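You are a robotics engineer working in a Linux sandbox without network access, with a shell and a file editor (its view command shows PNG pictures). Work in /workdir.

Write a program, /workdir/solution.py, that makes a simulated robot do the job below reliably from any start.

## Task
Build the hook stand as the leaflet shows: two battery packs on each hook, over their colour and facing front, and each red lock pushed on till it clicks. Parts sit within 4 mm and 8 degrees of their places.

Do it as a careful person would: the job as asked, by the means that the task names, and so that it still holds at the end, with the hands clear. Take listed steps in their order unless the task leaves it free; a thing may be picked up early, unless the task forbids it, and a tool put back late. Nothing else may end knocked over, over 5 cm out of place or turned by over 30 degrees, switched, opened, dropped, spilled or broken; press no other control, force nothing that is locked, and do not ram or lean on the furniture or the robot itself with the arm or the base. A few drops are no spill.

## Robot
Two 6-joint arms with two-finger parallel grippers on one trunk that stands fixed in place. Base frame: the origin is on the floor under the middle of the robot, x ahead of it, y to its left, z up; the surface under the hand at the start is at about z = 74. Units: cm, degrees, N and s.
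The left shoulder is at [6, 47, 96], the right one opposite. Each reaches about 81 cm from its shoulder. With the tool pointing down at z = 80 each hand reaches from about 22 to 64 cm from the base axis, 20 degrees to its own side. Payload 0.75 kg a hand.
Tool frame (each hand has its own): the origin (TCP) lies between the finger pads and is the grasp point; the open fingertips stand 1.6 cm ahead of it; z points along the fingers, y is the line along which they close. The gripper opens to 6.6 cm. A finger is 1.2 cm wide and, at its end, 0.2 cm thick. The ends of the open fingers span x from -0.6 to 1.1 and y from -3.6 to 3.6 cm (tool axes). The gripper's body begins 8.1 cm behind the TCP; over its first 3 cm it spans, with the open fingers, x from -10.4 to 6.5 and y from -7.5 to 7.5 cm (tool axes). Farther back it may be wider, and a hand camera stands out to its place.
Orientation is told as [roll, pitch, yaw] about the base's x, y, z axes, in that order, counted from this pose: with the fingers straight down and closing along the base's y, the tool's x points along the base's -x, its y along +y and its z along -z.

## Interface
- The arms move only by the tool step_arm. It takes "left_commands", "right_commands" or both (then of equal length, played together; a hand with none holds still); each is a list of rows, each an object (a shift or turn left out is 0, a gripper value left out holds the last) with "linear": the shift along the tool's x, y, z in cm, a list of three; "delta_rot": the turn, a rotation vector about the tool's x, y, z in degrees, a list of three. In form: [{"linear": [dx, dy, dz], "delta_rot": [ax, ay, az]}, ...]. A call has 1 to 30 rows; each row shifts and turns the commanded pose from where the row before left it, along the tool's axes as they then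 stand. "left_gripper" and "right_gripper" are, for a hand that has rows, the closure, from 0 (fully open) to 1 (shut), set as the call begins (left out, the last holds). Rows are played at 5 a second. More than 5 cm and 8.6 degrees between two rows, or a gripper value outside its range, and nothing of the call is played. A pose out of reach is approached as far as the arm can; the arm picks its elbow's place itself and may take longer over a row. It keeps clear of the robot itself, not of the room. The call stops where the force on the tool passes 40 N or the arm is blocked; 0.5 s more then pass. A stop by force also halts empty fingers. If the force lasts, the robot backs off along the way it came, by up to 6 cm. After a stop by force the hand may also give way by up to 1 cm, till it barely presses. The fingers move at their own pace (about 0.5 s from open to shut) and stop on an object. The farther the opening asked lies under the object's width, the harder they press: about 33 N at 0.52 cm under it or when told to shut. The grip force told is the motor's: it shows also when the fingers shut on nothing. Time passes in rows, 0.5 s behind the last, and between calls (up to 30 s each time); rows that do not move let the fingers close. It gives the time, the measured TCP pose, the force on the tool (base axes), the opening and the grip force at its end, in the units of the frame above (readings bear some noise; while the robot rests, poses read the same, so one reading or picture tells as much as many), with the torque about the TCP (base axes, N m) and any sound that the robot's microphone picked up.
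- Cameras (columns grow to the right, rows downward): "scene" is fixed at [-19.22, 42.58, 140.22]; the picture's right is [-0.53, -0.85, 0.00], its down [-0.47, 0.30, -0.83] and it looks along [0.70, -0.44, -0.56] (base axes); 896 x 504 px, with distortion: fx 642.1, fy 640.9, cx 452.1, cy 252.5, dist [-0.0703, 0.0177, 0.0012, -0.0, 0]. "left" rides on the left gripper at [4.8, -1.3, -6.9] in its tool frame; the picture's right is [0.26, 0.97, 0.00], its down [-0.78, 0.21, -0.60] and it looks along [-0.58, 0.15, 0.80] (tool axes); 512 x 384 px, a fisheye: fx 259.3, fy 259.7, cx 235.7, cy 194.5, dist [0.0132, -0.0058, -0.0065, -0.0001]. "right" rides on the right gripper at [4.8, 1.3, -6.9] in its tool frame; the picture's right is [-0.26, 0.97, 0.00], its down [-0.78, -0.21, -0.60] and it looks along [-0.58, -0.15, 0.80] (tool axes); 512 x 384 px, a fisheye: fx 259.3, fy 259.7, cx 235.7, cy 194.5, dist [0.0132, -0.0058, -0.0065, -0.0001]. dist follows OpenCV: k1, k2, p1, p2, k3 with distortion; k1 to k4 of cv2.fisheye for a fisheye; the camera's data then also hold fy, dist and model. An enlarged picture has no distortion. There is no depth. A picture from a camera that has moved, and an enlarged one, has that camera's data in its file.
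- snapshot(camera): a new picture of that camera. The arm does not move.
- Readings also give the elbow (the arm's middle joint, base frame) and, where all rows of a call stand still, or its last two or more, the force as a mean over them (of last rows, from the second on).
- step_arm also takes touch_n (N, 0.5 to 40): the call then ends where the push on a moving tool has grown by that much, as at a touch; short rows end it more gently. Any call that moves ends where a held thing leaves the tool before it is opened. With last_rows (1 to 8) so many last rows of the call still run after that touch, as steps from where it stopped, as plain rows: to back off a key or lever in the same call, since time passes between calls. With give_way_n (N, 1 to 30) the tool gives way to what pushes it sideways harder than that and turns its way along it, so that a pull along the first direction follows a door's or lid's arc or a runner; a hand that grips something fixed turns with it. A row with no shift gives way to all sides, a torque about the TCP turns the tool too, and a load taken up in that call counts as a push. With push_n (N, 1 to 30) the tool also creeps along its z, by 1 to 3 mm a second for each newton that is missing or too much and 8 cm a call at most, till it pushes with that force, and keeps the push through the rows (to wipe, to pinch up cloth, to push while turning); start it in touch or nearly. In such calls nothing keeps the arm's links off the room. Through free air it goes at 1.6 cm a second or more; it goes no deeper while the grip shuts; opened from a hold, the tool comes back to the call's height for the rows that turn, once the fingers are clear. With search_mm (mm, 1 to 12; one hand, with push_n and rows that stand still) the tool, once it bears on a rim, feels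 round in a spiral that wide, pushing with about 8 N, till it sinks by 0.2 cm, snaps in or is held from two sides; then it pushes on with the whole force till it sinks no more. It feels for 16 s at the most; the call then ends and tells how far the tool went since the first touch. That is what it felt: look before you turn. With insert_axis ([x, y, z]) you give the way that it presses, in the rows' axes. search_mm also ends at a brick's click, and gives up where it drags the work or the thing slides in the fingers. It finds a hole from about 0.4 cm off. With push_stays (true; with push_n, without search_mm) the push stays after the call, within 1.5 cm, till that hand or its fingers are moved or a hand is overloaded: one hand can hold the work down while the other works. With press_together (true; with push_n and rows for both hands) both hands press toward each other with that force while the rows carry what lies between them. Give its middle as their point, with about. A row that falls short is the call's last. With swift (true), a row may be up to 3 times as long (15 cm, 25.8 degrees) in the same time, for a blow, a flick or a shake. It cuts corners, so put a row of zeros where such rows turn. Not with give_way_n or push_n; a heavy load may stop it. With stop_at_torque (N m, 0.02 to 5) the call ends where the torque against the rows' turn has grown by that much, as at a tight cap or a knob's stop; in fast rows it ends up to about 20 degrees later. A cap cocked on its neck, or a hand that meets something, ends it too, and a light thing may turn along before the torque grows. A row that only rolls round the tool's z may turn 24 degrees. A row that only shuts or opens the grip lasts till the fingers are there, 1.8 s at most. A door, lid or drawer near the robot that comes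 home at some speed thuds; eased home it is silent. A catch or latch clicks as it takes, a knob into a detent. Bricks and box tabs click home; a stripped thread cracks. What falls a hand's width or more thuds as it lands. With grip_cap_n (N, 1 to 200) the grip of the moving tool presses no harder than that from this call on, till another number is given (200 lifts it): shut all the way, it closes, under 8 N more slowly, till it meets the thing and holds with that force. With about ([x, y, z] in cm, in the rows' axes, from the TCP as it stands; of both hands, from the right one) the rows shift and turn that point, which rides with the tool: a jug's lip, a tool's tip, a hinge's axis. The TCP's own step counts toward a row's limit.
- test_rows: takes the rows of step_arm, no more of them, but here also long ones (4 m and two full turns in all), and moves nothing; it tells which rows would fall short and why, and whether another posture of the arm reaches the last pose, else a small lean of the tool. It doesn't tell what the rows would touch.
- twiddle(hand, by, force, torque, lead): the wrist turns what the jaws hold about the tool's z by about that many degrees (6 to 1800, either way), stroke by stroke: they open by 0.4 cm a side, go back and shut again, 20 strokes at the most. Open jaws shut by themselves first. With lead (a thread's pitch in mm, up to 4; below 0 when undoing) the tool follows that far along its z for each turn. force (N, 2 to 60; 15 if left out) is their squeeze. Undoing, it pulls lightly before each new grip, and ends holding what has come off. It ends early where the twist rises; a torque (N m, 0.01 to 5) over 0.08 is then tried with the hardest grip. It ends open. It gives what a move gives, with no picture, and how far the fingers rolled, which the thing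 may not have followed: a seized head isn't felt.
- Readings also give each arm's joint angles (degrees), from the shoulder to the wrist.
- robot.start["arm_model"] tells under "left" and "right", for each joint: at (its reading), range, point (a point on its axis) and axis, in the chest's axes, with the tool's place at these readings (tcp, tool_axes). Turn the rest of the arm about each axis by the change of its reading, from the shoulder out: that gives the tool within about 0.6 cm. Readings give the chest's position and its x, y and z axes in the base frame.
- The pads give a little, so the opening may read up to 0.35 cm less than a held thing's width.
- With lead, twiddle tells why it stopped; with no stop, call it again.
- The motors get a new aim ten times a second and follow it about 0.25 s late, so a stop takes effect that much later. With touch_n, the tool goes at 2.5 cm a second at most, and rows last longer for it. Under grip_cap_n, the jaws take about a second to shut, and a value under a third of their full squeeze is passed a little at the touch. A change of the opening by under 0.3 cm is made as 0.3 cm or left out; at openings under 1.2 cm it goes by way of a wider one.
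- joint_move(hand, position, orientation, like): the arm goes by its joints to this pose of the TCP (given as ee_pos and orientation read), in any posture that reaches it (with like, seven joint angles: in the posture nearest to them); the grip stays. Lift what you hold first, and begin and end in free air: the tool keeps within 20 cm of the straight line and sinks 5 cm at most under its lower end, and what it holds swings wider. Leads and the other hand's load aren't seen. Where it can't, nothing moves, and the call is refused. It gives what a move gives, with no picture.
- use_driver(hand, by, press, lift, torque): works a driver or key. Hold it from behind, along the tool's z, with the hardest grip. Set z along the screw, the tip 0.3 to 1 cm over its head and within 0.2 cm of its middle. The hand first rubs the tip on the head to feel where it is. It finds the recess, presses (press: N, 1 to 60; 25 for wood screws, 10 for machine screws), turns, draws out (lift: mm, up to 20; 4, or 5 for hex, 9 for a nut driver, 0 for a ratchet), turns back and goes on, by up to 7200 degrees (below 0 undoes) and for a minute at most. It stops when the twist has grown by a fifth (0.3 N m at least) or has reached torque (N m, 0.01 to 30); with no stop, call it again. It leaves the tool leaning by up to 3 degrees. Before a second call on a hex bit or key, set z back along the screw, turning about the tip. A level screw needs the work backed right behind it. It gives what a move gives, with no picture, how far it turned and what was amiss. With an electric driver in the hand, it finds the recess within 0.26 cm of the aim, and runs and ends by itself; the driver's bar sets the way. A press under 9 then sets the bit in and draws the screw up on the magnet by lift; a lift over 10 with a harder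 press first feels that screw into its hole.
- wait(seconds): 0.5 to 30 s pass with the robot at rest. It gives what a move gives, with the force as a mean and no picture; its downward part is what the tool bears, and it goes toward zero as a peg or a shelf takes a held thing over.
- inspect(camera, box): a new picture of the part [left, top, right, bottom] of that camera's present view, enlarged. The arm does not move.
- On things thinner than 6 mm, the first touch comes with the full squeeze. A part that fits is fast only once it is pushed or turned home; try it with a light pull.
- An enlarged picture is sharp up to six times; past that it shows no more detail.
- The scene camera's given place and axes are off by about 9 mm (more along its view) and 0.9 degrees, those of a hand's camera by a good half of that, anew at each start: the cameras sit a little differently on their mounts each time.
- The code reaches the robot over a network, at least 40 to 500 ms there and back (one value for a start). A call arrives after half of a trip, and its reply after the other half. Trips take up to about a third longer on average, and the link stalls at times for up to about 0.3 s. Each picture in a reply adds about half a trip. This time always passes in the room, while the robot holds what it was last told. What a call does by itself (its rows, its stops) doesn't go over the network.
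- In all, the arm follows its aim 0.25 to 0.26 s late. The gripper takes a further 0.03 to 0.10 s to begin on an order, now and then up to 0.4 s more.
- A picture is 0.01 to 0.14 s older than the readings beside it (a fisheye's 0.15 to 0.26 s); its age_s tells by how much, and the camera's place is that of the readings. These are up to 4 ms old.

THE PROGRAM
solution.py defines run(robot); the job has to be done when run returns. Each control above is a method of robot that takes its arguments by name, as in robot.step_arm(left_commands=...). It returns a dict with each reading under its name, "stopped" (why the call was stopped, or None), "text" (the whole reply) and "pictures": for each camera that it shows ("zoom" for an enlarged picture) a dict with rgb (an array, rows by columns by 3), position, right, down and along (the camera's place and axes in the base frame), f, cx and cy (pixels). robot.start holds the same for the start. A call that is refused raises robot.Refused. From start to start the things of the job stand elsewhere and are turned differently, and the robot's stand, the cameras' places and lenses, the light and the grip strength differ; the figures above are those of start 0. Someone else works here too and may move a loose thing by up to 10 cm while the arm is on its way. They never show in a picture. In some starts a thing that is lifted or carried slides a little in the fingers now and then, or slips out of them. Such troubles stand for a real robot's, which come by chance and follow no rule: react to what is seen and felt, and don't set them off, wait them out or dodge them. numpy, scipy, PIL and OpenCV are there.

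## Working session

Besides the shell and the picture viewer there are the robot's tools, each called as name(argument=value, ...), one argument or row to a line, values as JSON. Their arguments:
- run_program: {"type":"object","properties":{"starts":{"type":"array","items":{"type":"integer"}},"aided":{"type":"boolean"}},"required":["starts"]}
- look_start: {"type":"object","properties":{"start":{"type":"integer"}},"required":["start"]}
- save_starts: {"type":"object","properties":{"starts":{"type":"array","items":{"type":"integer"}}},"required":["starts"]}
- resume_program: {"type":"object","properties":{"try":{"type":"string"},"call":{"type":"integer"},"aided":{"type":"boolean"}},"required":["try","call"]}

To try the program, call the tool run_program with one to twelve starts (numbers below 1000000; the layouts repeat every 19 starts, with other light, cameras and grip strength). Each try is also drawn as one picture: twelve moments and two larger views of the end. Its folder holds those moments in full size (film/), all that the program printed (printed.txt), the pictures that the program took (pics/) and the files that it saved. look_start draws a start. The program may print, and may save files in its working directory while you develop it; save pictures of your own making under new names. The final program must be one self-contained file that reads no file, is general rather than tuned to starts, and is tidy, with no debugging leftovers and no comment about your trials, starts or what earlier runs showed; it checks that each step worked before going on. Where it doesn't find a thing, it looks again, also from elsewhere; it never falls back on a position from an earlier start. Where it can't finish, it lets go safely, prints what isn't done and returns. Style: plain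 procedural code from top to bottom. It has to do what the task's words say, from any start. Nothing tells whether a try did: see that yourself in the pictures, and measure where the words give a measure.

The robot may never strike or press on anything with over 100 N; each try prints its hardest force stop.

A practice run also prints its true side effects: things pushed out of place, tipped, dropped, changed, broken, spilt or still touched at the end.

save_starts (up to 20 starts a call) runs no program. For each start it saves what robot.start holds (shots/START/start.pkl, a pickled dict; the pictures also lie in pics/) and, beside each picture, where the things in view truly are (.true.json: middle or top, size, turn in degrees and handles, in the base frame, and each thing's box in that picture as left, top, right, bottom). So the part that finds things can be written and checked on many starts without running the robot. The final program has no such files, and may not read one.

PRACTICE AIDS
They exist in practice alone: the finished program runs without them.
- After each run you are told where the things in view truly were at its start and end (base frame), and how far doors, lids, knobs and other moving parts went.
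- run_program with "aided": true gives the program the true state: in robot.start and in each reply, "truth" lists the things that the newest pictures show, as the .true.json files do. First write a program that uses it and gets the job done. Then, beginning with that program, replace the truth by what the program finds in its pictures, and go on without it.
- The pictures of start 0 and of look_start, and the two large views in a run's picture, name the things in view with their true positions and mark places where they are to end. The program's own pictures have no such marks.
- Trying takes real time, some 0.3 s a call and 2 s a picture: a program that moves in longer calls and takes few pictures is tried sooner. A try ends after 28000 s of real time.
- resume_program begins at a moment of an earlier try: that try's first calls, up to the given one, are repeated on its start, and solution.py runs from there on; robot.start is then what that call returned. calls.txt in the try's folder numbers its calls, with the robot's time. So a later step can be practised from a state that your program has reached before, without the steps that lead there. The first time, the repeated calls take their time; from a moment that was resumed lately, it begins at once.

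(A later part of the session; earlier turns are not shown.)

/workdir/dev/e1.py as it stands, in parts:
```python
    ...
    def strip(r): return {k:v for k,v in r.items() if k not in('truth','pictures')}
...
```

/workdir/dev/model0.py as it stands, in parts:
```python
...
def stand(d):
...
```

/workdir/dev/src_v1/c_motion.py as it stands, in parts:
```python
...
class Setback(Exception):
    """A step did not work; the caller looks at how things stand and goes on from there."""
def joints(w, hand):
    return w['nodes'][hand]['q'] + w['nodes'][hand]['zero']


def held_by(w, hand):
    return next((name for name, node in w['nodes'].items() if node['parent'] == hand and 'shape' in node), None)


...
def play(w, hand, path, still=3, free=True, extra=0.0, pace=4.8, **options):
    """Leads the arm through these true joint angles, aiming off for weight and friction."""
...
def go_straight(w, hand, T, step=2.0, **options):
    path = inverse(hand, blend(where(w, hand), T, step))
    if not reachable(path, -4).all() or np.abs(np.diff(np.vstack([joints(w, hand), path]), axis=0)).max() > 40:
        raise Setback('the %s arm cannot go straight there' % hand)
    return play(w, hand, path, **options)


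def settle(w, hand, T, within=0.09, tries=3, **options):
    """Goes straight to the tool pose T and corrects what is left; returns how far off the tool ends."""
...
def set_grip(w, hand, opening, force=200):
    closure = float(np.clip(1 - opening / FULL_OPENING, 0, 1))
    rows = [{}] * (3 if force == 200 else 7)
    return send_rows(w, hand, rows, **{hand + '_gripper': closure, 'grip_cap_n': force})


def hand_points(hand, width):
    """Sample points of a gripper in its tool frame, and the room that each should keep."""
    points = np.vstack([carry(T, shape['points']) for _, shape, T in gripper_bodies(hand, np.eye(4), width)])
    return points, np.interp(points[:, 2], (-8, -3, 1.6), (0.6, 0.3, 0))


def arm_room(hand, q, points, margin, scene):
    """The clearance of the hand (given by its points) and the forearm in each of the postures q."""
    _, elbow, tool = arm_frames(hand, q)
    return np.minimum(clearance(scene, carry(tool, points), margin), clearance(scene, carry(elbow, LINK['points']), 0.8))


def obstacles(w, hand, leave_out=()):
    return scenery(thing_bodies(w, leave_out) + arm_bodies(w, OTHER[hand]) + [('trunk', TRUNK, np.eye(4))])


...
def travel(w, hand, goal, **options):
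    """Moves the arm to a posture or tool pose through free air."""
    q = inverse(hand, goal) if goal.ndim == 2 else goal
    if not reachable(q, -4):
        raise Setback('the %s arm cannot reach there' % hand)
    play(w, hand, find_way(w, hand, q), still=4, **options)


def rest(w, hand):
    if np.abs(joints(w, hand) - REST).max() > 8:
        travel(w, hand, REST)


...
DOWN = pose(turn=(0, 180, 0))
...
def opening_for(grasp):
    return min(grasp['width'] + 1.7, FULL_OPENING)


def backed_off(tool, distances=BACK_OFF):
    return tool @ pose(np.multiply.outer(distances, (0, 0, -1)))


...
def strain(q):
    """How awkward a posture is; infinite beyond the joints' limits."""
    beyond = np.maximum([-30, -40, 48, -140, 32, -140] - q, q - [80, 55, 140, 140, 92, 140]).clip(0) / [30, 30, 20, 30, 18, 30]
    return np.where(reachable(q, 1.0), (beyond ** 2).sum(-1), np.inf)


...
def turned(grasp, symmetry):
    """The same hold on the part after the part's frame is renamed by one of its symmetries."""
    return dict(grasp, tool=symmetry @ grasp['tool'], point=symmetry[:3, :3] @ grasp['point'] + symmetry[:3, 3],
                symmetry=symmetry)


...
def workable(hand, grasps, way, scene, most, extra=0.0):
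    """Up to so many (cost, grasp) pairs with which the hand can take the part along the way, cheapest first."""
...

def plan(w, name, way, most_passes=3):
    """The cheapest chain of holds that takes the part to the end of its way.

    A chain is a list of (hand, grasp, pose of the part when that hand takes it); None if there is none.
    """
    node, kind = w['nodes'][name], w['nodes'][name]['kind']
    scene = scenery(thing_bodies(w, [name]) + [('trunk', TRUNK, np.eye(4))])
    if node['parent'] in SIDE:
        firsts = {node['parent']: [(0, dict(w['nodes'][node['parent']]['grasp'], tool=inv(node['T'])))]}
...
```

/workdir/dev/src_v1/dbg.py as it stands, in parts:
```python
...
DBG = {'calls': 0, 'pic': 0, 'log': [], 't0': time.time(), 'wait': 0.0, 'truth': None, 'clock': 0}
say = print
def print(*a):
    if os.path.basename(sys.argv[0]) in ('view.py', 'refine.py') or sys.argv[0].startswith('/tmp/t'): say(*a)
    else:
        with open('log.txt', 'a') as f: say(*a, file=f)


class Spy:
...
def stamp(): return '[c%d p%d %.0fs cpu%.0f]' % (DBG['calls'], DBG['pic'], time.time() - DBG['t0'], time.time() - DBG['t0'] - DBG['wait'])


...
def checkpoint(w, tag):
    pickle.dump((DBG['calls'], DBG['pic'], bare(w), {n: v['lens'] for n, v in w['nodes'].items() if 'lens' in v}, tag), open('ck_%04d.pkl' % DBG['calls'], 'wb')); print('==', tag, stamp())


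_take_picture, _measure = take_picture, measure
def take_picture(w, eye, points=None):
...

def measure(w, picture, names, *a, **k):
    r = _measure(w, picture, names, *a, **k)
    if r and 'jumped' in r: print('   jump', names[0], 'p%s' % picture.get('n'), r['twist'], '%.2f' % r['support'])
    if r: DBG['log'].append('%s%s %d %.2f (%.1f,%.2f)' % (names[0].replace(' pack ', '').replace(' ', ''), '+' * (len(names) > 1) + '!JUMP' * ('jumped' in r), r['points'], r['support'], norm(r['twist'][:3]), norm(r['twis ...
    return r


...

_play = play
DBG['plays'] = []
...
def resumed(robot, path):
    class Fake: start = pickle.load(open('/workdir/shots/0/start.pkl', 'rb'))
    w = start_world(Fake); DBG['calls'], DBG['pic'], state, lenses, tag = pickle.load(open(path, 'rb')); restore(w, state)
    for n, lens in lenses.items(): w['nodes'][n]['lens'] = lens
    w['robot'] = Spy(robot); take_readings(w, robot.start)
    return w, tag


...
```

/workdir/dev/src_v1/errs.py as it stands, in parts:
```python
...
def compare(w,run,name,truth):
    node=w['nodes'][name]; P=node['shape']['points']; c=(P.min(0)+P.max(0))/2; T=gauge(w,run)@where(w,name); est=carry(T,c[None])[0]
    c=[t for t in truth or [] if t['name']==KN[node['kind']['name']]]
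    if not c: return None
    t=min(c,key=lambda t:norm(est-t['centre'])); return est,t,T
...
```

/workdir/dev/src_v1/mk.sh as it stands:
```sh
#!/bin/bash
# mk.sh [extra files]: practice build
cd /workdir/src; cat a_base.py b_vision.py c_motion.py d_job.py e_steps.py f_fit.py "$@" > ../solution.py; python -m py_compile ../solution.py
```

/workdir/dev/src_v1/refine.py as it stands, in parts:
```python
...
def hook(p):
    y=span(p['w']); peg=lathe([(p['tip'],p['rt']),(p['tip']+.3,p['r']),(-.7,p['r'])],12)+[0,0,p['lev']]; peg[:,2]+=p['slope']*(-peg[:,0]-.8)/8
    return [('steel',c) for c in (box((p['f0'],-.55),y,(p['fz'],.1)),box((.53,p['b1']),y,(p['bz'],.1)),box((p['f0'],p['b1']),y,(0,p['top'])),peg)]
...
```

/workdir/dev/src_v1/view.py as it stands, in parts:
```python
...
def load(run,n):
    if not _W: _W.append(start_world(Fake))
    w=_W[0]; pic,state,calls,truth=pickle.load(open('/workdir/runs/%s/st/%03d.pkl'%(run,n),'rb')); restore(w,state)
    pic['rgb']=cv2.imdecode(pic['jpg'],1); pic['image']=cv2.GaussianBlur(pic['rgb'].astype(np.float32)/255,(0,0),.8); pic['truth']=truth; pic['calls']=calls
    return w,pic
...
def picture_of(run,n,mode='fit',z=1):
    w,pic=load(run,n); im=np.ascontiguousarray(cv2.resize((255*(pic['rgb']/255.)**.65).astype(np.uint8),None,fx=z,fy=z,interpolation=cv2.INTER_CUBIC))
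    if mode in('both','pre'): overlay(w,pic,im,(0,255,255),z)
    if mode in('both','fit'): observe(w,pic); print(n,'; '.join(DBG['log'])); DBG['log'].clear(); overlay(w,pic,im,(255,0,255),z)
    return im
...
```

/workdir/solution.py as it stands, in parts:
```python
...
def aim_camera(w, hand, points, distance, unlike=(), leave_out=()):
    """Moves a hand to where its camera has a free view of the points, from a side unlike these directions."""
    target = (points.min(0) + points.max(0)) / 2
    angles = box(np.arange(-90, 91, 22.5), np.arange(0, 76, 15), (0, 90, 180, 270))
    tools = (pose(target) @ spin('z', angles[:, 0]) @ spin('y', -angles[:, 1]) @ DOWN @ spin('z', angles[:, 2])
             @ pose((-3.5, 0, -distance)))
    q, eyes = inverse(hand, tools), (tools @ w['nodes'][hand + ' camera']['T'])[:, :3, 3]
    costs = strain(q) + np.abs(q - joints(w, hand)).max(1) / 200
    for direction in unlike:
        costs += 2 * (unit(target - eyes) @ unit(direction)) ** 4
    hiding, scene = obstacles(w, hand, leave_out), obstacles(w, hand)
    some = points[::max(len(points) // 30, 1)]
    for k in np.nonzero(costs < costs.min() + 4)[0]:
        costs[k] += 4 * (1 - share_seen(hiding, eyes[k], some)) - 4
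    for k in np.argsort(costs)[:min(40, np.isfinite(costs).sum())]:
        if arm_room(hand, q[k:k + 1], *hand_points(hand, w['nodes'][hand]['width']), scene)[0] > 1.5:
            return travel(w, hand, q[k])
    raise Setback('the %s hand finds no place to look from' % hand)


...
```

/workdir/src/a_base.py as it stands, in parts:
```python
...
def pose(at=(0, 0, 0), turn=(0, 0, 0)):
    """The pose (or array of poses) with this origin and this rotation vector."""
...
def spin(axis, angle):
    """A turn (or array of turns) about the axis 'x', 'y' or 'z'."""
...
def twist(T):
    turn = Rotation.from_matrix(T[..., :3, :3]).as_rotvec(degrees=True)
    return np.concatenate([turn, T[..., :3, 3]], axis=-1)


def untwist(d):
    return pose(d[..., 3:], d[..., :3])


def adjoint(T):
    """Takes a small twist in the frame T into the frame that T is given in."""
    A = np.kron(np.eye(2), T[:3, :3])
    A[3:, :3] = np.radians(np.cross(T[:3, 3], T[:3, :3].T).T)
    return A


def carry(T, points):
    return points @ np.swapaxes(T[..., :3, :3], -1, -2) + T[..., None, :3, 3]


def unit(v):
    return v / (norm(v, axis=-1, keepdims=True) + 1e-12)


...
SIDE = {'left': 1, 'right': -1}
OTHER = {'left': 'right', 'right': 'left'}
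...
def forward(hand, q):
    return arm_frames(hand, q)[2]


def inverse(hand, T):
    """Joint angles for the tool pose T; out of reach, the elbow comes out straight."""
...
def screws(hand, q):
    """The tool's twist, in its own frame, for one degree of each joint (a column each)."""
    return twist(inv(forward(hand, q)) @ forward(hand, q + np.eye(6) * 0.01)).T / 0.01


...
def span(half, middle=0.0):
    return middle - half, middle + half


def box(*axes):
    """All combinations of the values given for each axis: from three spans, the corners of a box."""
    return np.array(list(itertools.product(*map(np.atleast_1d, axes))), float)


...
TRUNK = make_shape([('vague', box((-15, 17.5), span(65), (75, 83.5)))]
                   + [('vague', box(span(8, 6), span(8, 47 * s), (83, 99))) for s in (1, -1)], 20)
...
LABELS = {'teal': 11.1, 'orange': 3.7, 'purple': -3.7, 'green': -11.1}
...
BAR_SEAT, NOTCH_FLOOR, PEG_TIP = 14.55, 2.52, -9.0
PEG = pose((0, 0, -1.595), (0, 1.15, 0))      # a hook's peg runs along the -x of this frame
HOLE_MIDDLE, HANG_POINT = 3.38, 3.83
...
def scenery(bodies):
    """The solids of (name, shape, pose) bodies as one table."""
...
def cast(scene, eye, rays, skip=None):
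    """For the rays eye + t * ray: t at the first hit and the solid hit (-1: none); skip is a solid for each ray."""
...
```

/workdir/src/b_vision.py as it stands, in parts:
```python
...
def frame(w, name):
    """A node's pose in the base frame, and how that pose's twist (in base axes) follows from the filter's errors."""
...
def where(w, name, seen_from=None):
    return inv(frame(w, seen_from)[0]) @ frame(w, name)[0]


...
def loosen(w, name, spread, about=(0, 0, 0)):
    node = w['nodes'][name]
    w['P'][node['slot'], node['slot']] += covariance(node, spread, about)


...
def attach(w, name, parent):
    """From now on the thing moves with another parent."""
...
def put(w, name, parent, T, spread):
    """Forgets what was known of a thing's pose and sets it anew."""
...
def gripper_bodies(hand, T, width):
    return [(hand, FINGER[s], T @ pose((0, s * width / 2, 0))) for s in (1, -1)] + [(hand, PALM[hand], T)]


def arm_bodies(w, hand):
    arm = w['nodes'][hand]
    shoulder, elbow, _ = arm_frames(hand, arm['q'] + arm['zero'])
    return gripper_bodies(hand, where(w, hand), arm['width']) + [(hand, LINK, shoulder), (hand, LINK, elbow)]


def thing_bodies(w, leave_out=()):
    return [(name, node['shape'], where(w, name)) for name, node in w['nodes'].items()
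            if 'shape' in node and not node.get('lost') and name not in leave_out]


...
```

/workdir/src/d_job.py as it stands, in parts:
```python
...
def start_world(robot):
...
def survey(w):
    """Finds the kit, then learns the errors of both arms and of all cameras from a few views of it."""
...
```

```bash
cd /workdir/src; cat > e_steps.py <<'EOF'


# ---------------------------------------------------------------- looking

def points_of(w, *names):
    return np.vstack([carry(where(w, name), w['nodes'][name]['shape']['points']) for name in names])


def look(w, eyes, *names, points=None):
    """Corrects the estimate by pictures of these things; returns the first one's support (None: not in view)."""
    points = points_of(w, names[0]) if points is None else points
    return observe(w, [take_picture(w, eye, points) for eye in eyes], names).get(names[0])


def confirm(w, eyes, *names, **options):
    support = look(w, eyes, *names, **options)
    if support is not None and support < 0.6:
        raise Setback('the %s is not where it was thought to be' % names[0])


def share_seen(scene, eye, points):
    return (cast(scene, eye, points - eye)[0] > 1 - 0.8 / norm(points - eye, axis=1)).mean()


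def aim_camera(w, hand, points, unlike=(), busy=()):
    """Moves a hand to where its camera has a free view of the points, from a side unlike these directions.

    It keeps clear of the busy bodies, too.  Returns whether it found such a place.
    """
    target = (points.min(0) + points.max(0)) / 2
    choices = box(np.arange(-135, 136, 22.5), np.arange(0, 91, 15), (0, 90, 180, 270), (12, 20))
    tools = (pose(target) @ spin('z', choices[:, 0]) @ spin('y', -choices[:, 1]) @ DOWN @ spin('z', choices[:, 2])
             @ pose(np.outer(choices[:, 3], (0, 0, -1)) + [-3.5, 0, 0]))
    q, eyes = inverse(hand, tools), (tools @ w['nodes'][hand + ' camera']['T'])[:, :3, 3]
    costs = 0.6 * strain(q) + np.abs(q - joints(w, hand)).max(1) / 300
    for direction in unlike:
        costs += 2 * (unit(target - eyes) @ unit(direction)) ** 4
    scene = obstacles(w, hand, more=busy)
    some = points[::max(len(points) // 30, 1)]
    for k in np.argsort(costs)[:min(200, np.isfinite(costs).sum())]:
        costs[k] -= 1 + 5 * share_seen(scene, eyes[k], some)
    for k in np.argsort(costs)[:min(80, np.isfinite(costs).sum())]:
        if arm_room(hand, q[k:k + 1], *hand_points(hand, w['nodes'][hand]['width']), scene)[0] > 1.8:
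            travel(w, hand, q[k])
            return True
    return False


def view_of(w, eye, points):
    return points.mean(0) - where(w, eye + ' camera')[:3, 3]


# ---------------------------------------------------------------- handling parts

SQUEEZE = {'bar': 200, 'hook': 200, 'lock': 200, 'pack': 8}


def rename_frame(w, name, symmetry):
    """Describes a part by its frame turned by one of its symmetries."""
    node = w['nodes'][name]
    F = np.eye(len(w['P']))
    F[node['slot'], node['slot']] = adjoint(symmetry)
    w['P'] = F @ w['P'] @ F.T
    node['T'] = node['T'] @ inv(symmetry)


def may_have_slid(w, name, amount=1.0):
    """Admits that a held part may have turned or shifted between the pads."""
    hand = w['nodes'][name]['parent']
    loosen(w, name, amount * np.array([0.7, 2, 0.7, 0.1, 0.03, 0.1]), w['nodes'][hand]['grasp']['point'])


def clamp(w, hand, name, grasp):
    """The shut pads have centred the part; along them it keeps its place."""
    off = twist(where(w, name, hand) @ grasp['tool']) * [0, 1, 0, 1, 0, 1]
    w['nodes'][hand]['grasp'] = grasp
    put(w, name, hand, untwist(off) @ inv(grasp['tool']), np.zeros(6))
    loosen(w, name, (1.5, 2, 1.5, 0.15, 0.07, 0.15), grasp['point'])


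def still_holds(w, hand):
    arm = w['nodes'][hand]
    return held_by(w, hand) is not None and arm['width'] > max(arm['grasp']['width'] - 0.7, 0.1)


def open_and_back_off(w, hand, grasp):
    set_grip(w, hand, opening_for(grasp))
    go_straight(w, hand, backed_off(where(w, hand)), step=1.0)


def let_go(w, hand, name, parent):
    """Opens the hand, leaves the part with its new parent and backs off."""
    attach(w, name, parent)
    open_and_back_off(w, hand, w['nodes'][hand]['grasp'])


def grip(w, hand, name, grasp):
    """Closes the hand on a part that rests somewhere or that the other hand holds."""
    node = w['nodes'][name]
    giver = node['parent'] if node['parent'] in SIDE else None
    eyes = hand, giver or 'scene'
    set_grip(w, hand, opening_for(grasp))
    travel(w, hand, backed_off(where(w, name) @ grasp['tool']))
    for distance in (2.0, 0):
        confirm(w, eyes, name)
        settle(w, hand, backed_off(where(w, name) @ grasp['tool'], distance), within=0.4 if distance else 0.2, step=1.0)
    confirm(w, [hand], name)
    if norm((where(w, hand, name) - grasp['tool'])[:3, 3]) > 0.2:
        settle(w, hand, where(w, name) @ grasp['tool'], within=0.15)
    set_grip(w, hand, 0, SQUEEZE[node['kind']['name']])
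    if not -0.5 < w['nodes'][hand]['width'] - grasp['width'] < 0.3:
        open_and_back_off(w, hand, grasp)
        raise Setback('the %s hand missed the %s' % (hand, name))
    clamp(w, hand, name, grasp)
    if giver:
        open_and_back_off(w, giver, w['nodes'][giver]['grasp'])
        may_have_slid(w, name)
        confirm(w, eyes, name)
        rest(w, giver)


def pick_up(w, hand, name, grasp):
    """Grips a resting part and lifts it out of its holder; lets it be if it jams there."""
    holder = w['nodes'][name]['parent']
    grip(w, hand, name, grasp)
    start = where(w, hand)
    for height in (1.2, 2.2, 3.4):
        go_straight(w, hand, pose((0, 0, height)) @ start, step=0.6, pace=0.8, free=False)
        if where(w, hand)[2, 3] < start[2, 3] + height - 0.6:
            go_straight(w, hand, start, step=0.6, pace=0.8, free=False)
            let_go(w, hand, name, holder)
            loosen(w, name, (2, 3, 2, 0.1, 0.15, 0.3))
            raise Setback('the %s jams' % name)
    may_have_slid(w, name)
    confirm(w, (hand, 'scene'), name)


def fetch(w, name, way):
    """Gets the part into a hand that can take it along its way; returns that hand."""
    for _ in range(5):
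        chain = plan(w, name, way)[1]
        if chain is None:
            raise Setback('no hand can take the %s to its place' % name)
        holder = w['nodes'][name]['parent']
        if holder not in SIDE:
            rest(w, OTHER[chain[0][0]])
            pick_up(w, chain[0][0], name, chain[0][1])
        elif len(chain) > 1:
            hand, grasp, part = chain[1]
            travel(w, holder, part @ inv(w['nodes'][name]['T']))
            may_have_slid(w, name)
            confirm(w, (holder, 'scene'), name)
            grip(w, hand, name, grasp)
        else:
            symmetry = inv(chain[0][1]['symmetry'])
            rename_frame(w, name, symmetry)
            w['nodes'][holder]['grasp'] = turned(chain[0][1], symmetry)
            return holder
    raise Setback('the %s goes from hand to hand in vain' % name)


def tool_for(w, name, base, goal):
    """The tool pose that gives the held part this pose in the base's frame."""
    return where(w, base) @ goal @ inv(w['nodes'][name]['T'])


def misses(w, name, base, goal, points):
    """How far these points of the part are from where the goal pose has them, in the base's axes."""
    return carry(where(w, name, base), np.array(points, float)) - carry(goal, np.array(points, float))


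def ease(w, hand, T, most=6.0, within=0.17):
    """Moves gently to the tool pose T, pushing with about so many N at most; True if it got there."""
    arm = w['nodes'][hand]
    drift = arm['drift']
    for _ in range(5):
        reply = go_straight(w, hand, T, step=0.5, pace=0.6)
        there = norm((where(w, hand) - T)[:3, 3]) < within
        if there or norm(reply[hand + '_mean force']) > most:
            break
    arm['drift'] = drift
    return there
EOF
cat > f_fit.py <<'EOF'


# ---------------------------------------------------------------- mounting parts

# For each kind of part: the points that must be in place, the axes across its way in, the step of that way at
# which it has entered, what to photograph (from its place), and its play there or how it settles when let go.
MOUNTING = {
    'bar': ([(0, -16, 0), (0, 16, 0)], [0, 1], 2, box(span(1), span(17), (0, 7)), (0.05, 0.7, 0.1, 0.04, 0.07, 0.03)),
    'hook': ([(0, -1.2, -2), (0, 1.2, -2)], [0, 1], 4, box((-6, 3), span(4), (-3, 5)), (0.3, 0.5, 1.2, 0.02, 0.08, 0.03)),
    'pack': ([(0, 0, HOLE_MIDDLE)], [1, 2], 2, box((-6.5, 4), span(5), (-3, 7)), (2, 3, 3, 0.15, 0.1, 0.1)),
    'lock': ([(1, 0, 0)], [1, 2], 2, box((-3, 5), span(3.5), span(3.5)), (2, 2, 2, 0.1, 0.1, 0.1))}
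GIVE = np.array([0.65, 0.16, 0.15, 0.64, 0.28, 0.6])     # degrees of aim that make a joint press with 1 N m


def steps_of_job():
    """For each part, in the leaflet's order: what it is mounted on, and its pose there."""
    hooks = ['hook %d' % (k + 1) for k in range(4)]
    steps = {'crossbar': ('stand', pose((0, 0, BAR_SEAT)))}
    steps.update({hook: ('crossbar', pose((0, y, NOTCH_FLOOR))) for hook, y in zip(hooks, LABELS.values())})
    for turn, x in ((1, -3.05), (2, -5.45)):
        steps.update({'%s pack %d' % (colour, turn): (hook, PEG @ pose((x, 0, -HANG_POINT))) for hook, colour in zip(hooks, LABELS)})
    steps.update({hook.replace('hook', 'lock'): (hook, PEG @ pose((PEG_TIP + 0.08, 0, 0))) for hook in hooks})
    return steps


STEPS = steps_of_job()


def kind_of(w, name):
    return w['nodes'][name]['kind']['name']


def way_in(w, name):
    """A part's poses, in its base's frame, from clear of its place, by the mouth, to home."""
    goal = STEPS[name][1]
    tip, up = PEG_TIP - goal[0, 3], HANG_POINT - HOLE_MIDDLE
    return goal @ pose({
        'bar': [(0, 0, 3.6), (0, 0, 2.5), (0, 0, 1.3), (0, 0, -0.1)],
        'hook': [(-0.3, 0, 3.6), (-0.3, 0, 2.7), (-0.3, 0, 2.05), (0.1, 0, 2.05), (0, 0, 1), (0, 0, -0.1)],
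        'pack': [(tip - 1.5, 0, up), (tip - 0.45, 0, up), (tip + 1, 0, up), (0, 0, up), (0, 0, 0.08)],
        'lock': [(-2.6, 0, 0), (-1.5, 0, 0), (-0.4, 0, 0), (0, 0, 0)]}[kind_of(w, name)])


def distance_from_home(w, name):
    """How far the part's key points and middle are from their places; 20 degrees count as 1 cm."""
    (base, goal), node = STEPS[name], w['nodes'][name]
    points = MOUNTING[kind_of(w, name)][0] + [node['shape']['points'].mean(0)]
    goals = goal @ node['kind']['symmetries']
    turns = norm(twist(inv(goals) @ where(w, name, base))[:, :3] * [len(goals) < 3, 1, 1], axis=1)
    return min(max(norm(misses(w, name, base, G, points), axis=1).max(), turn / 20) for G, turn in zip(goals, turns))


def is_home(w, name):
    node = w['nodes'][name]
    fast = node.get('clicked') or kind_of(w, name) != 'lock'
    return bool(fast and node['parent'] == STEPS[name][0] and not node.get('lost') and distance_from_home(w, name) < 0.33)


def seat(w, name):
    """A bar or hook that is about in its place is taken to sit there, within its play."""
    if name in STEPS and kind_of(w, name) in ('bar', 'hook') and distance_from_home(w, name) < 0.5:
        put(w, name, *STEPS[name], MOUNTING[kind_of(w, name)][4])


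def watch(w, name):
    """Posts the free hand where it sees the held part meet its base; returns the cameras to use."""
    hand, base = w['nodes'][name]['parent'], STEPS[name][0]
    keys, way = np.array(MOUNTING[kind_of(w, name)][0], float), way_in(w, name)
    points = np.vstack([points_of(w, name, base), carry(where(w, base) @ way[1], keys)])
    near = [norm(points[:, None] - carry(T, keys), axis=2).min(1) < 2 for T in (where(w, name), where(w, base) @ way[2])]
    points = points[near[0] | near[1]]
    unlike = [view_of(w, hand, points), 0.8 * unit(view_of(w, 'scene', points))]
    unlike += [np.array([0, 1, 0]), np.array([0, 0, 1])] if kind_of(w, name) == 'bar' else []
    last = tool_for(w, name, base, way[-1])
    busy = [body for T in (last, backed_off(last)) for body in gripper_bodies(hand, T, opening_for(w['nodes'][hand]['grasp']))]
    return (hand, OTHER[hand], 'scene') if aim_camera(w, OTHER[hand], points, unlike, busy) else (hand, 'scene')


def check(w, name, eyes, slid=0.0):
    """Looks at a held part together with its base."""
    base, goal = STEPS[name]
    may_have_slid(w, name, slid)
    confirm(w, eyes, name, base, points=carry(where(w, base) @ goal, MOUNTING[kind_of(w, name)][3]))


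def enter(w, name, eyes):
    """Lines the held part up with the mouth of its place and moves it in a little way."""
    hand, base, way = w['nodes'][name]['parent'], STEPS[name][0], way_in(w, name)
    keys, across, inside = MOUNTING[kind_of(w, name)][:3]
    for _ in range(4):
        settle(w, hand, tool_for(w, name, base, way[0]), within=0.3)
        for _ in range(2):
            check(w, name, eyes)
            for _ in range(4):
                off = np.abs(misses(w, name, base, way[1], keys)).max(0)
                if off[across].max() < 0.1 and off.max() < 0.25:
                    break
                go_straight(w, hand, tool_for(w, name, base, way[1]), step=0.7, pace=1.0)
        for stop in way[2:inside + 1]:
            ease(w, hand, tool_for(w, name, base, stop))
        check(w, name, eyes, 1.0)
        print('entered', misses(w, name, base, way[inside], keys).ravel())
        if np.abs(misses(w, name, base, way[inside], keys)).max() < 0.4:
            return
    raise Setback('the %s does not go onto the %s' % (name, base))


def press(w, hand, q, force):
    """Makes the hand, which is stopped by something in the posture q, press on it with this force (base axes)."""
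    torque = np.degrees(0.01) * (force @ forward(hand, q)[:3, :3]) @ screws(hand, q)[3:]
    return play(w, hand, [q], free=False, extra=GIVE * torque, pace=1.2)


def hold_stand(w, hand, y):
    """Presses the stand's foot down with the shut fingers, as near to this y of the stand as the hand can get."""
    choices = box(np.arange(-12, 13, 3), np.arange(-90, 91, 22.5), (15, 30, 45, 60), (0, 90, 180, 270))
    spots = pose(np.outer(choices[:, 0], (0, 1, 0)) + [-10, 0, 0.6])
    tools = (where(w, 'stand') @ spots @ spin('z', choices[:, 1]) @ spin('y', -choices[:, 2]) @ DOWN
             @ spin('z', choices[:, 3]) @ pose((-0.35, 0, -1.6)))
    q = inverse(hand, pose(np.outer((1.8, 3.5), (0, 0, 1))) @ tools[:, None])
    costs = strain(q).max(1) + np.abs(choices[:, 0] - y) / 6 + choices[:, 2] / 60
    scene = obstacles(w, hand)
    for k in np.argsort(costs)[:np.isfinite(costs).sum()]:
        if arm_room(hand, q[k], *hand_points(hand, 0), scene).min() > 1.2:
            set_grip(w, hand, 0)
            travel(w, hand, q[k, 1])
            go_straight(w, hand, tools[k], step=0.7, pace=0.8, free=False)
            press(w, hand, joints(w, hand), np.array([0, 0, -22]))
            return True
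    return False


def click_home(w, name):
    """Pushes a lock on, harder and harder till it snaps, while the other hand holds the stand."""
    hand, base = w['nodes'][name]['parent'], STEPS[name][0]
    helper = OTHER[hand]
    holding = hold_stand(w, helper, where(w, base, 'stand')[1, 3])
    q, start, along = joints(w, hand), where(w, hand), where(w, base)[:3, 0]
    w['heard'] = ''
    try:
        for force in np.arange(10, 36, 3):
            press(w, hand, q, force * along)
            print('   push', holding, force, np.array(DBG['last'][hand + '_mean force']), (where(w, hand) - start)[:3, 3], np.array(DBG['last'][helper + '_mean force']))
            if 'snap' in w['heard'] or (where(w, hand) - start)[:3, 3] @ along > 1.2:
                break
    finally:
        w['nodes'][name]['clicked'] = 'snap' in w['heard']
        press(w, hand, joints(w, hand), 0 * along)
        if holding:
            press(w, helper, joints(w, helper), 0 * along)
            go_straight(w, helper, pose((0, 0, 3.5)) @ where(w, helper), step=1.0)
        rest(w, helper)
    loosen(w, 'stand', (0, 0, 0.7, 0.2, 0.2, 0))


def mount(w, name):
    """Takes a part to its place on its base, by sight and by touch, and checks that it stays there."""
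    base, kind, way = STEPS[name][0], kind_of(w, name), way_in(w, name)
    keys, _, inside, _, settling = MOUNTING[kind]
    on_base = w['nodes'][name]['parent'] == base
    if on_base:
        hand, grasp = grasp_in_place(w, name, where(w, base) @ way[-2:])
        rest(w, OTHER[hand])
        grip(w, hand, name, grasp)
    else:
        hand = fetch(w, name, where(w, base) @ way)
        rest(w, OTHER[hand])
        travel(w, hand, tool_for(w, name, base, way[0] @ inv(way[1]) @ way[0]))
    seat(w, base)
    eyes = watch(w, name)
    check(w, name, eyes, 1.0)
    try:
        if not on_base:
            enter(w, name, eyes)
        for stop in way[-2:] if on_base else way[inside + 1:]:
            ease(w, hand, tool_for(w, name, base, stop))
            check(w, name, eyes, 0.5)
        print('placed', twist(inv(STEPS[name][1]) @ where(w, name, base)))
        if kind == 'lock':
            click_home(w, name)
            eyes = hand, 'scene'
    except Setback:
        if still_holds(w, hand) and not on_base:
            ease(w, hand, tool_for(w, name, base, way[0]))
        raise
    let_go(w, hand, name, base)
    loosen(w, name, settling, keys[0] if kind == 'pack' else (0, 0, 0))
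    seat(w, name)
    support = look(w, eyes, name, base) or 0
    print('final', twist(inv(STEPS[name][1]) @ where(w, name, base)), '%.2f' % support)
    if support < 0.6 or not is_home(w, name):
        raise Setback('the %s does not sit right' % name)
EOF
python - <<'EOF'
p='/workdir/src/c_motion.py'; s=open(p).read()
s=s.replace('''def obstacles(w, hand, leave_out=()):
    return scenery(thing_bodies(w, leave_out) + arm_bodies(w, OTHER[hand]) + [('trunk', TRUNK, np.eye(4))])''','''def obstacles(w, hand, leave_out=(), more=()):
    return scenery(thing_bodies(w, leave_out) + arm_bodies(w, OTHER[hand]) + [('trunk', TRUNK, np.eye(4)), *more])''')
s=s.replace('''def plan(w, name, way, most_passes=3):''','''def grasp_in_place(w, name, way):
    """The hand and grasp for moving a part along a short way from where it is."""
    grasps, way = w['nodes'][name]['kind']['grasps'], np.concatenate([way, where(w, name)[None], way[-1:]])
    scene = scenery(thing_bodies(w, [name]) + [('trunk', TRUNK, np.eye(4))])
    options = [(cost, hand, grasp) for hand in SIDE
               for cost, grasp in workable(hand, grasps, way, scene, 20, np.array([g['cost'] for g in grasps]))]
    if not options:
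        raise Setback('no hand can get at the %s' % name)
    return min(options, key=lambda option: option[0])[1:]


def plan(w, name, way, most_passes=3):''')
open(p,'w').write(s)
p='/workdir/src/e_steps.py'; s=open(p).read()
s=s.replace("costs += 2 * (unit(target - eyes) @ unit(direction)) ** 4","costs += 2 * (unit(target - eyes) @ direction) ** 4")
s=s.replace("return points.mean(0) - where(w, eye + ' camera')[:3, 3]","return unit(points.mean(0) - where(w, eye + ' camera')[:3, 3])")
open(p,'w').write(s)
p='/workdir/src/f_fit.py'; s=open(p).read()
s=s.replace("0.8 * unit(view_of(w, 'scene', points))","0.8 * view_of(w, 'scene', points)")
open(p,'w').write(s)

p='/workdir/src/dbg.py'; s=open(p).read()
i=s.index('def measure(w, picture, names'); j=s.index('_play = play')
s=s[:i]+'''def measure(w, pictures, names, *a, **k):
    r = _measure(w, pictures, names, *a, **k)
    if r and 'jumped' in r: print('   jump', names[0], 'p%s' % pictures[0].get('n'), r['twist'][0], '%.2f' % r['support'])
    if r: DBG['log'].append('%s%s %d %.2f (%.1f,%.2f,s%.0f)' % (names[0].replace(' pack ', '').replace(' ', ''), '+' * (len(names) > 1) + '!JUMP' * ('jumped' in r), r['points'], r['support'], norm(r['twist'][0, :3]), norm(r['twist'][0, 3:]), r['surprise']))
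    return r


_observe = observe


def observe(w, pictures, *a, **k):
    s = _observe(w, pictures, *a, **k)
    if 'robot' in w and isinstance(w['robot'], Spy):
        open('fits.txt', 'a').write('p%s %s: %s\\n' % (pictures[0].get('n'), ''.join(p['camera'][0] for p in pictures), '; '.join(DBG['log']))); DBG['log'].clear()
    return s


DBG['events'], DBG['depth'] = [], 0


def recorded(name):
    inner = globals()[name]

    def slim(v):
        if isinstance(v, list) and v and isinstance(v[0], dict) and 'image' in v[0]: return ('pictures', [p['n'] for p in v])
        if isinstance(v, dict) and 'left_ee_pos' in v: return {k: x for k, x in v.items() if k not in ('pictures', 'truth', 'text')}
        return v

    def outer(w, *a, **k):
        if not DBG['depth'] and isinstance(w.get('robot'), Spy): DBG['events'].append((name, pickle.loads(pickle.dumps([slim(v) for v in a])), k))
        DBG['depth'] += 1
        try:
            return inner(w, *a, **k)
        finally:
            DBG['depth'] -= 1
    globals()[name] = outer


for _name in ('take_readings', 'loosen', 'put', 'attach', 'rename_frame', 'observe', 'measure', 'clamp', 'seat', 'may_have_slid'): recorded(_name)
'''+'\n\n'+s[j:]
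s=s.replace("""print('==', tag, stamp())""","""print('==', tag, stamp())
    pickle.dump(DBG['events'], open('events.pkl', 'wb'))
    if not os.path.exists('start.pkl'): pickle.dump({k: v for k, v in w['robot'].start.items()}, open('start.pkl', 'wb'))""")
open(p,'w').write(s)
EOF
cat > x_b.py <<'EOF'


def run(robot):
    if 'pictures' in robot.start and len(robot.start['pictures']) == 3:
        w = start_world(Spy(robot)); survey(w); checkpoint(w, 'survey')
    else:
        w, tag = resumed(robot, open('/workdir/src/resume.txt').read().strip())
    failed = []
    for name, (base, goal) in STEPS.items():
        if base in failed: failed.append(name); continue
        if is_home(w, name): continue
        for attempt in range(3):
            try:
                mount(w, name); checkpoint(w, name); break
            except Setback as e:
                print('SETBACK', e, stamp(), [w['nodes'][h]['width'] for h in SIDE]); checkpoint(w, 'setback ' + name)
                if w['nodes'][name]['parent'] in SIDE and not still_holds(w, w['nodes'][name]['parent']):
                    attach(w, name, 'kit'); w['nodes'][name]['lost'] = True
                for h in SIDE:
                    if not held_by(w, h): rest(w, h)
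                take_picture(w, 'scene'); print([(t) for t in DBG['truth'] or [] if w['nodes'][name]['kind']['name'] in str(t)])
                if w['nodes'][name].get('lost'): failed.append(name); break
        else:
            failed.append(name)
            if w['nodes'][name]['parent'] in SIDE: say('STUCK', name); return
    for h in SIDE: rest(w, h)
    import resource; say('failed', failed, stamp(), resource.getrusage(0).ru_maxrss // 1000, 'MB')
EOF
sed -i 's/observe(w,pic)/observe(w,[pic])/' view.py; ./mk.sh dbg.py x_b.py; cd ..; cat > /tmp/t5.py <<'EOF'
exec(open('/workdir/src/errs.py').read().split("if __name__=='__main__':\n    run,a,b")[0])
run='019_start21'
for a,name in ((54,'hook 2'),(56,'hook 2'),(58,'hook 2'),(70,'hook 2'),(74,'hook 2'),(85,'hook 3'),(91,'hook 3'),(113,'hook 3')):
    w,p2=load(run,a+1); w,p1=load(run,a)
    may_have_slid(w,name,2); t=time.time()
    e0=compare(w,run,name,p1['truth']); observe(w,[p1,p2],[name]); e1=compare(w,run,name,p1['truth'])
    d=e1[2][:3,0]
    say(a,'%.1fs'%(time.time()-t),e0[0]-e0[1]['centre'],e1[0]-e1[1]['centre'],'tilt %.1f/%s'%(90+np.degrees(np.arcsin(d[2])),e1[1]['tilt']),[l for l in DBG['log'] if 'hook' in l or 'stand' in l or 'cross' in l]); DBG['log'].clear()
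EOF
python /tmp/t5.py
```

```text
54 0.4s [-0.55  0.14 -0.06] [-0.06  0.08 -0.13] tilt 91.7/90 ['stand 177 0.91 (0.1,0.01,s1)', 'crossbar 167 0.83 (0.1,0.08,s3)', 'hook1 85 0.71 (0.5,0.04,s1)', 'hook2 82 0.87 (1.4,0.49,s5)']
56 0.3s [ 0.    0.15 -0.44] [ 0.01  0.06 -0.24] tilt 88.9/87 ['stand 170 0.93 (0.0,0.03,s2)', 'crossbar 158 0.85 (0.1,0.04,s1)', 'hook1 103 0.72 (0.4,0.04,s1)', 'hook2 83 0.85 (2.0,0.12,s1)']
58 0.4s [ 0.02 -0.01 -0.19] [ 0.01 -0.03 -0.23] tilt 91.2/89 ['stand 161 0.94 (0.1,0.01,s1)', 'crossbar 137 0.90 (0.0,0.03,s1)', 'hook1 106 0.73 (0.3,0.02,s0)', 'hook2 82 0.84 (0.5,0.05,s0)']
70 0.3s [-0.08 -0.01 -0.46] [-0.03 -0.01 -0.33] tilt 89.0/85 ['stand 148 0.95 (0.1,0.02,s1)', 'crossbar 150 0.97 (0.0,0.02,s1)', 'hook1 70 0.68 (0.2,0.04,s1)', 'hook2 118 0.88 (2.4,0.09,s0)']
74 0.3s [-0.02  0.   -0.41] [-0.01  0.01 -0.34] tilt 90.0/86 ['stand 188 0.95 (0.1,0.02,s1)', 'crossbar 157 0.97 (0.0,0.02,s1)', 'hook1 90 0.76 (0.1,0.02,s0)', 'hook2 104 0.86 (1.2,0.04,s0)']
85 0.4s [-0.06  0.08 -0.29] [-0.01  0.06 -0.27] tilt 90.5/87 ['stand 137 0.97 (0.0,0.02,s0)', 'crossbar 124 0.95 (0.1,0.03,s1)', 'hook1 32 0.81 (0.1,0.03,s0)', 'hook2 30 0.87 (0.1,0.04,s0)', 'hook3 107 0.84 (0.4,0.05,s0)']
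91 0.9s [ 0.04  0.08 -0.36] [-0.01  0.03 -0.21] tilt 90.8/89 ['stand 116 0.97 (0.0,0.02,s1)', 'crossbar 131 0.91 (0.1,0.02,s1)', 'hook1 25 0.77 (0.1,0.01,s0)', 'hook2 28 0.87 (0.1,0.01,s0)', 'hook3 91 0.76 (1.4,0.09,s1)']
113 0.3s [ 0.07 -0.12 -0.49] [-0.01 -0.06 -0.32] tilt 91.1/88 ['stand 134 0.97 (0.1,0.03,s1)', 'crossbar 158 0.94 (0.0,0.01,s1)', 'hook1 32 0.79 (0.1,0.02,s1)', 'hook2 71 0.74 (0.1,0.01,s0)', 'hook3 112 0.86 (0.7,0.16,s1)']
```

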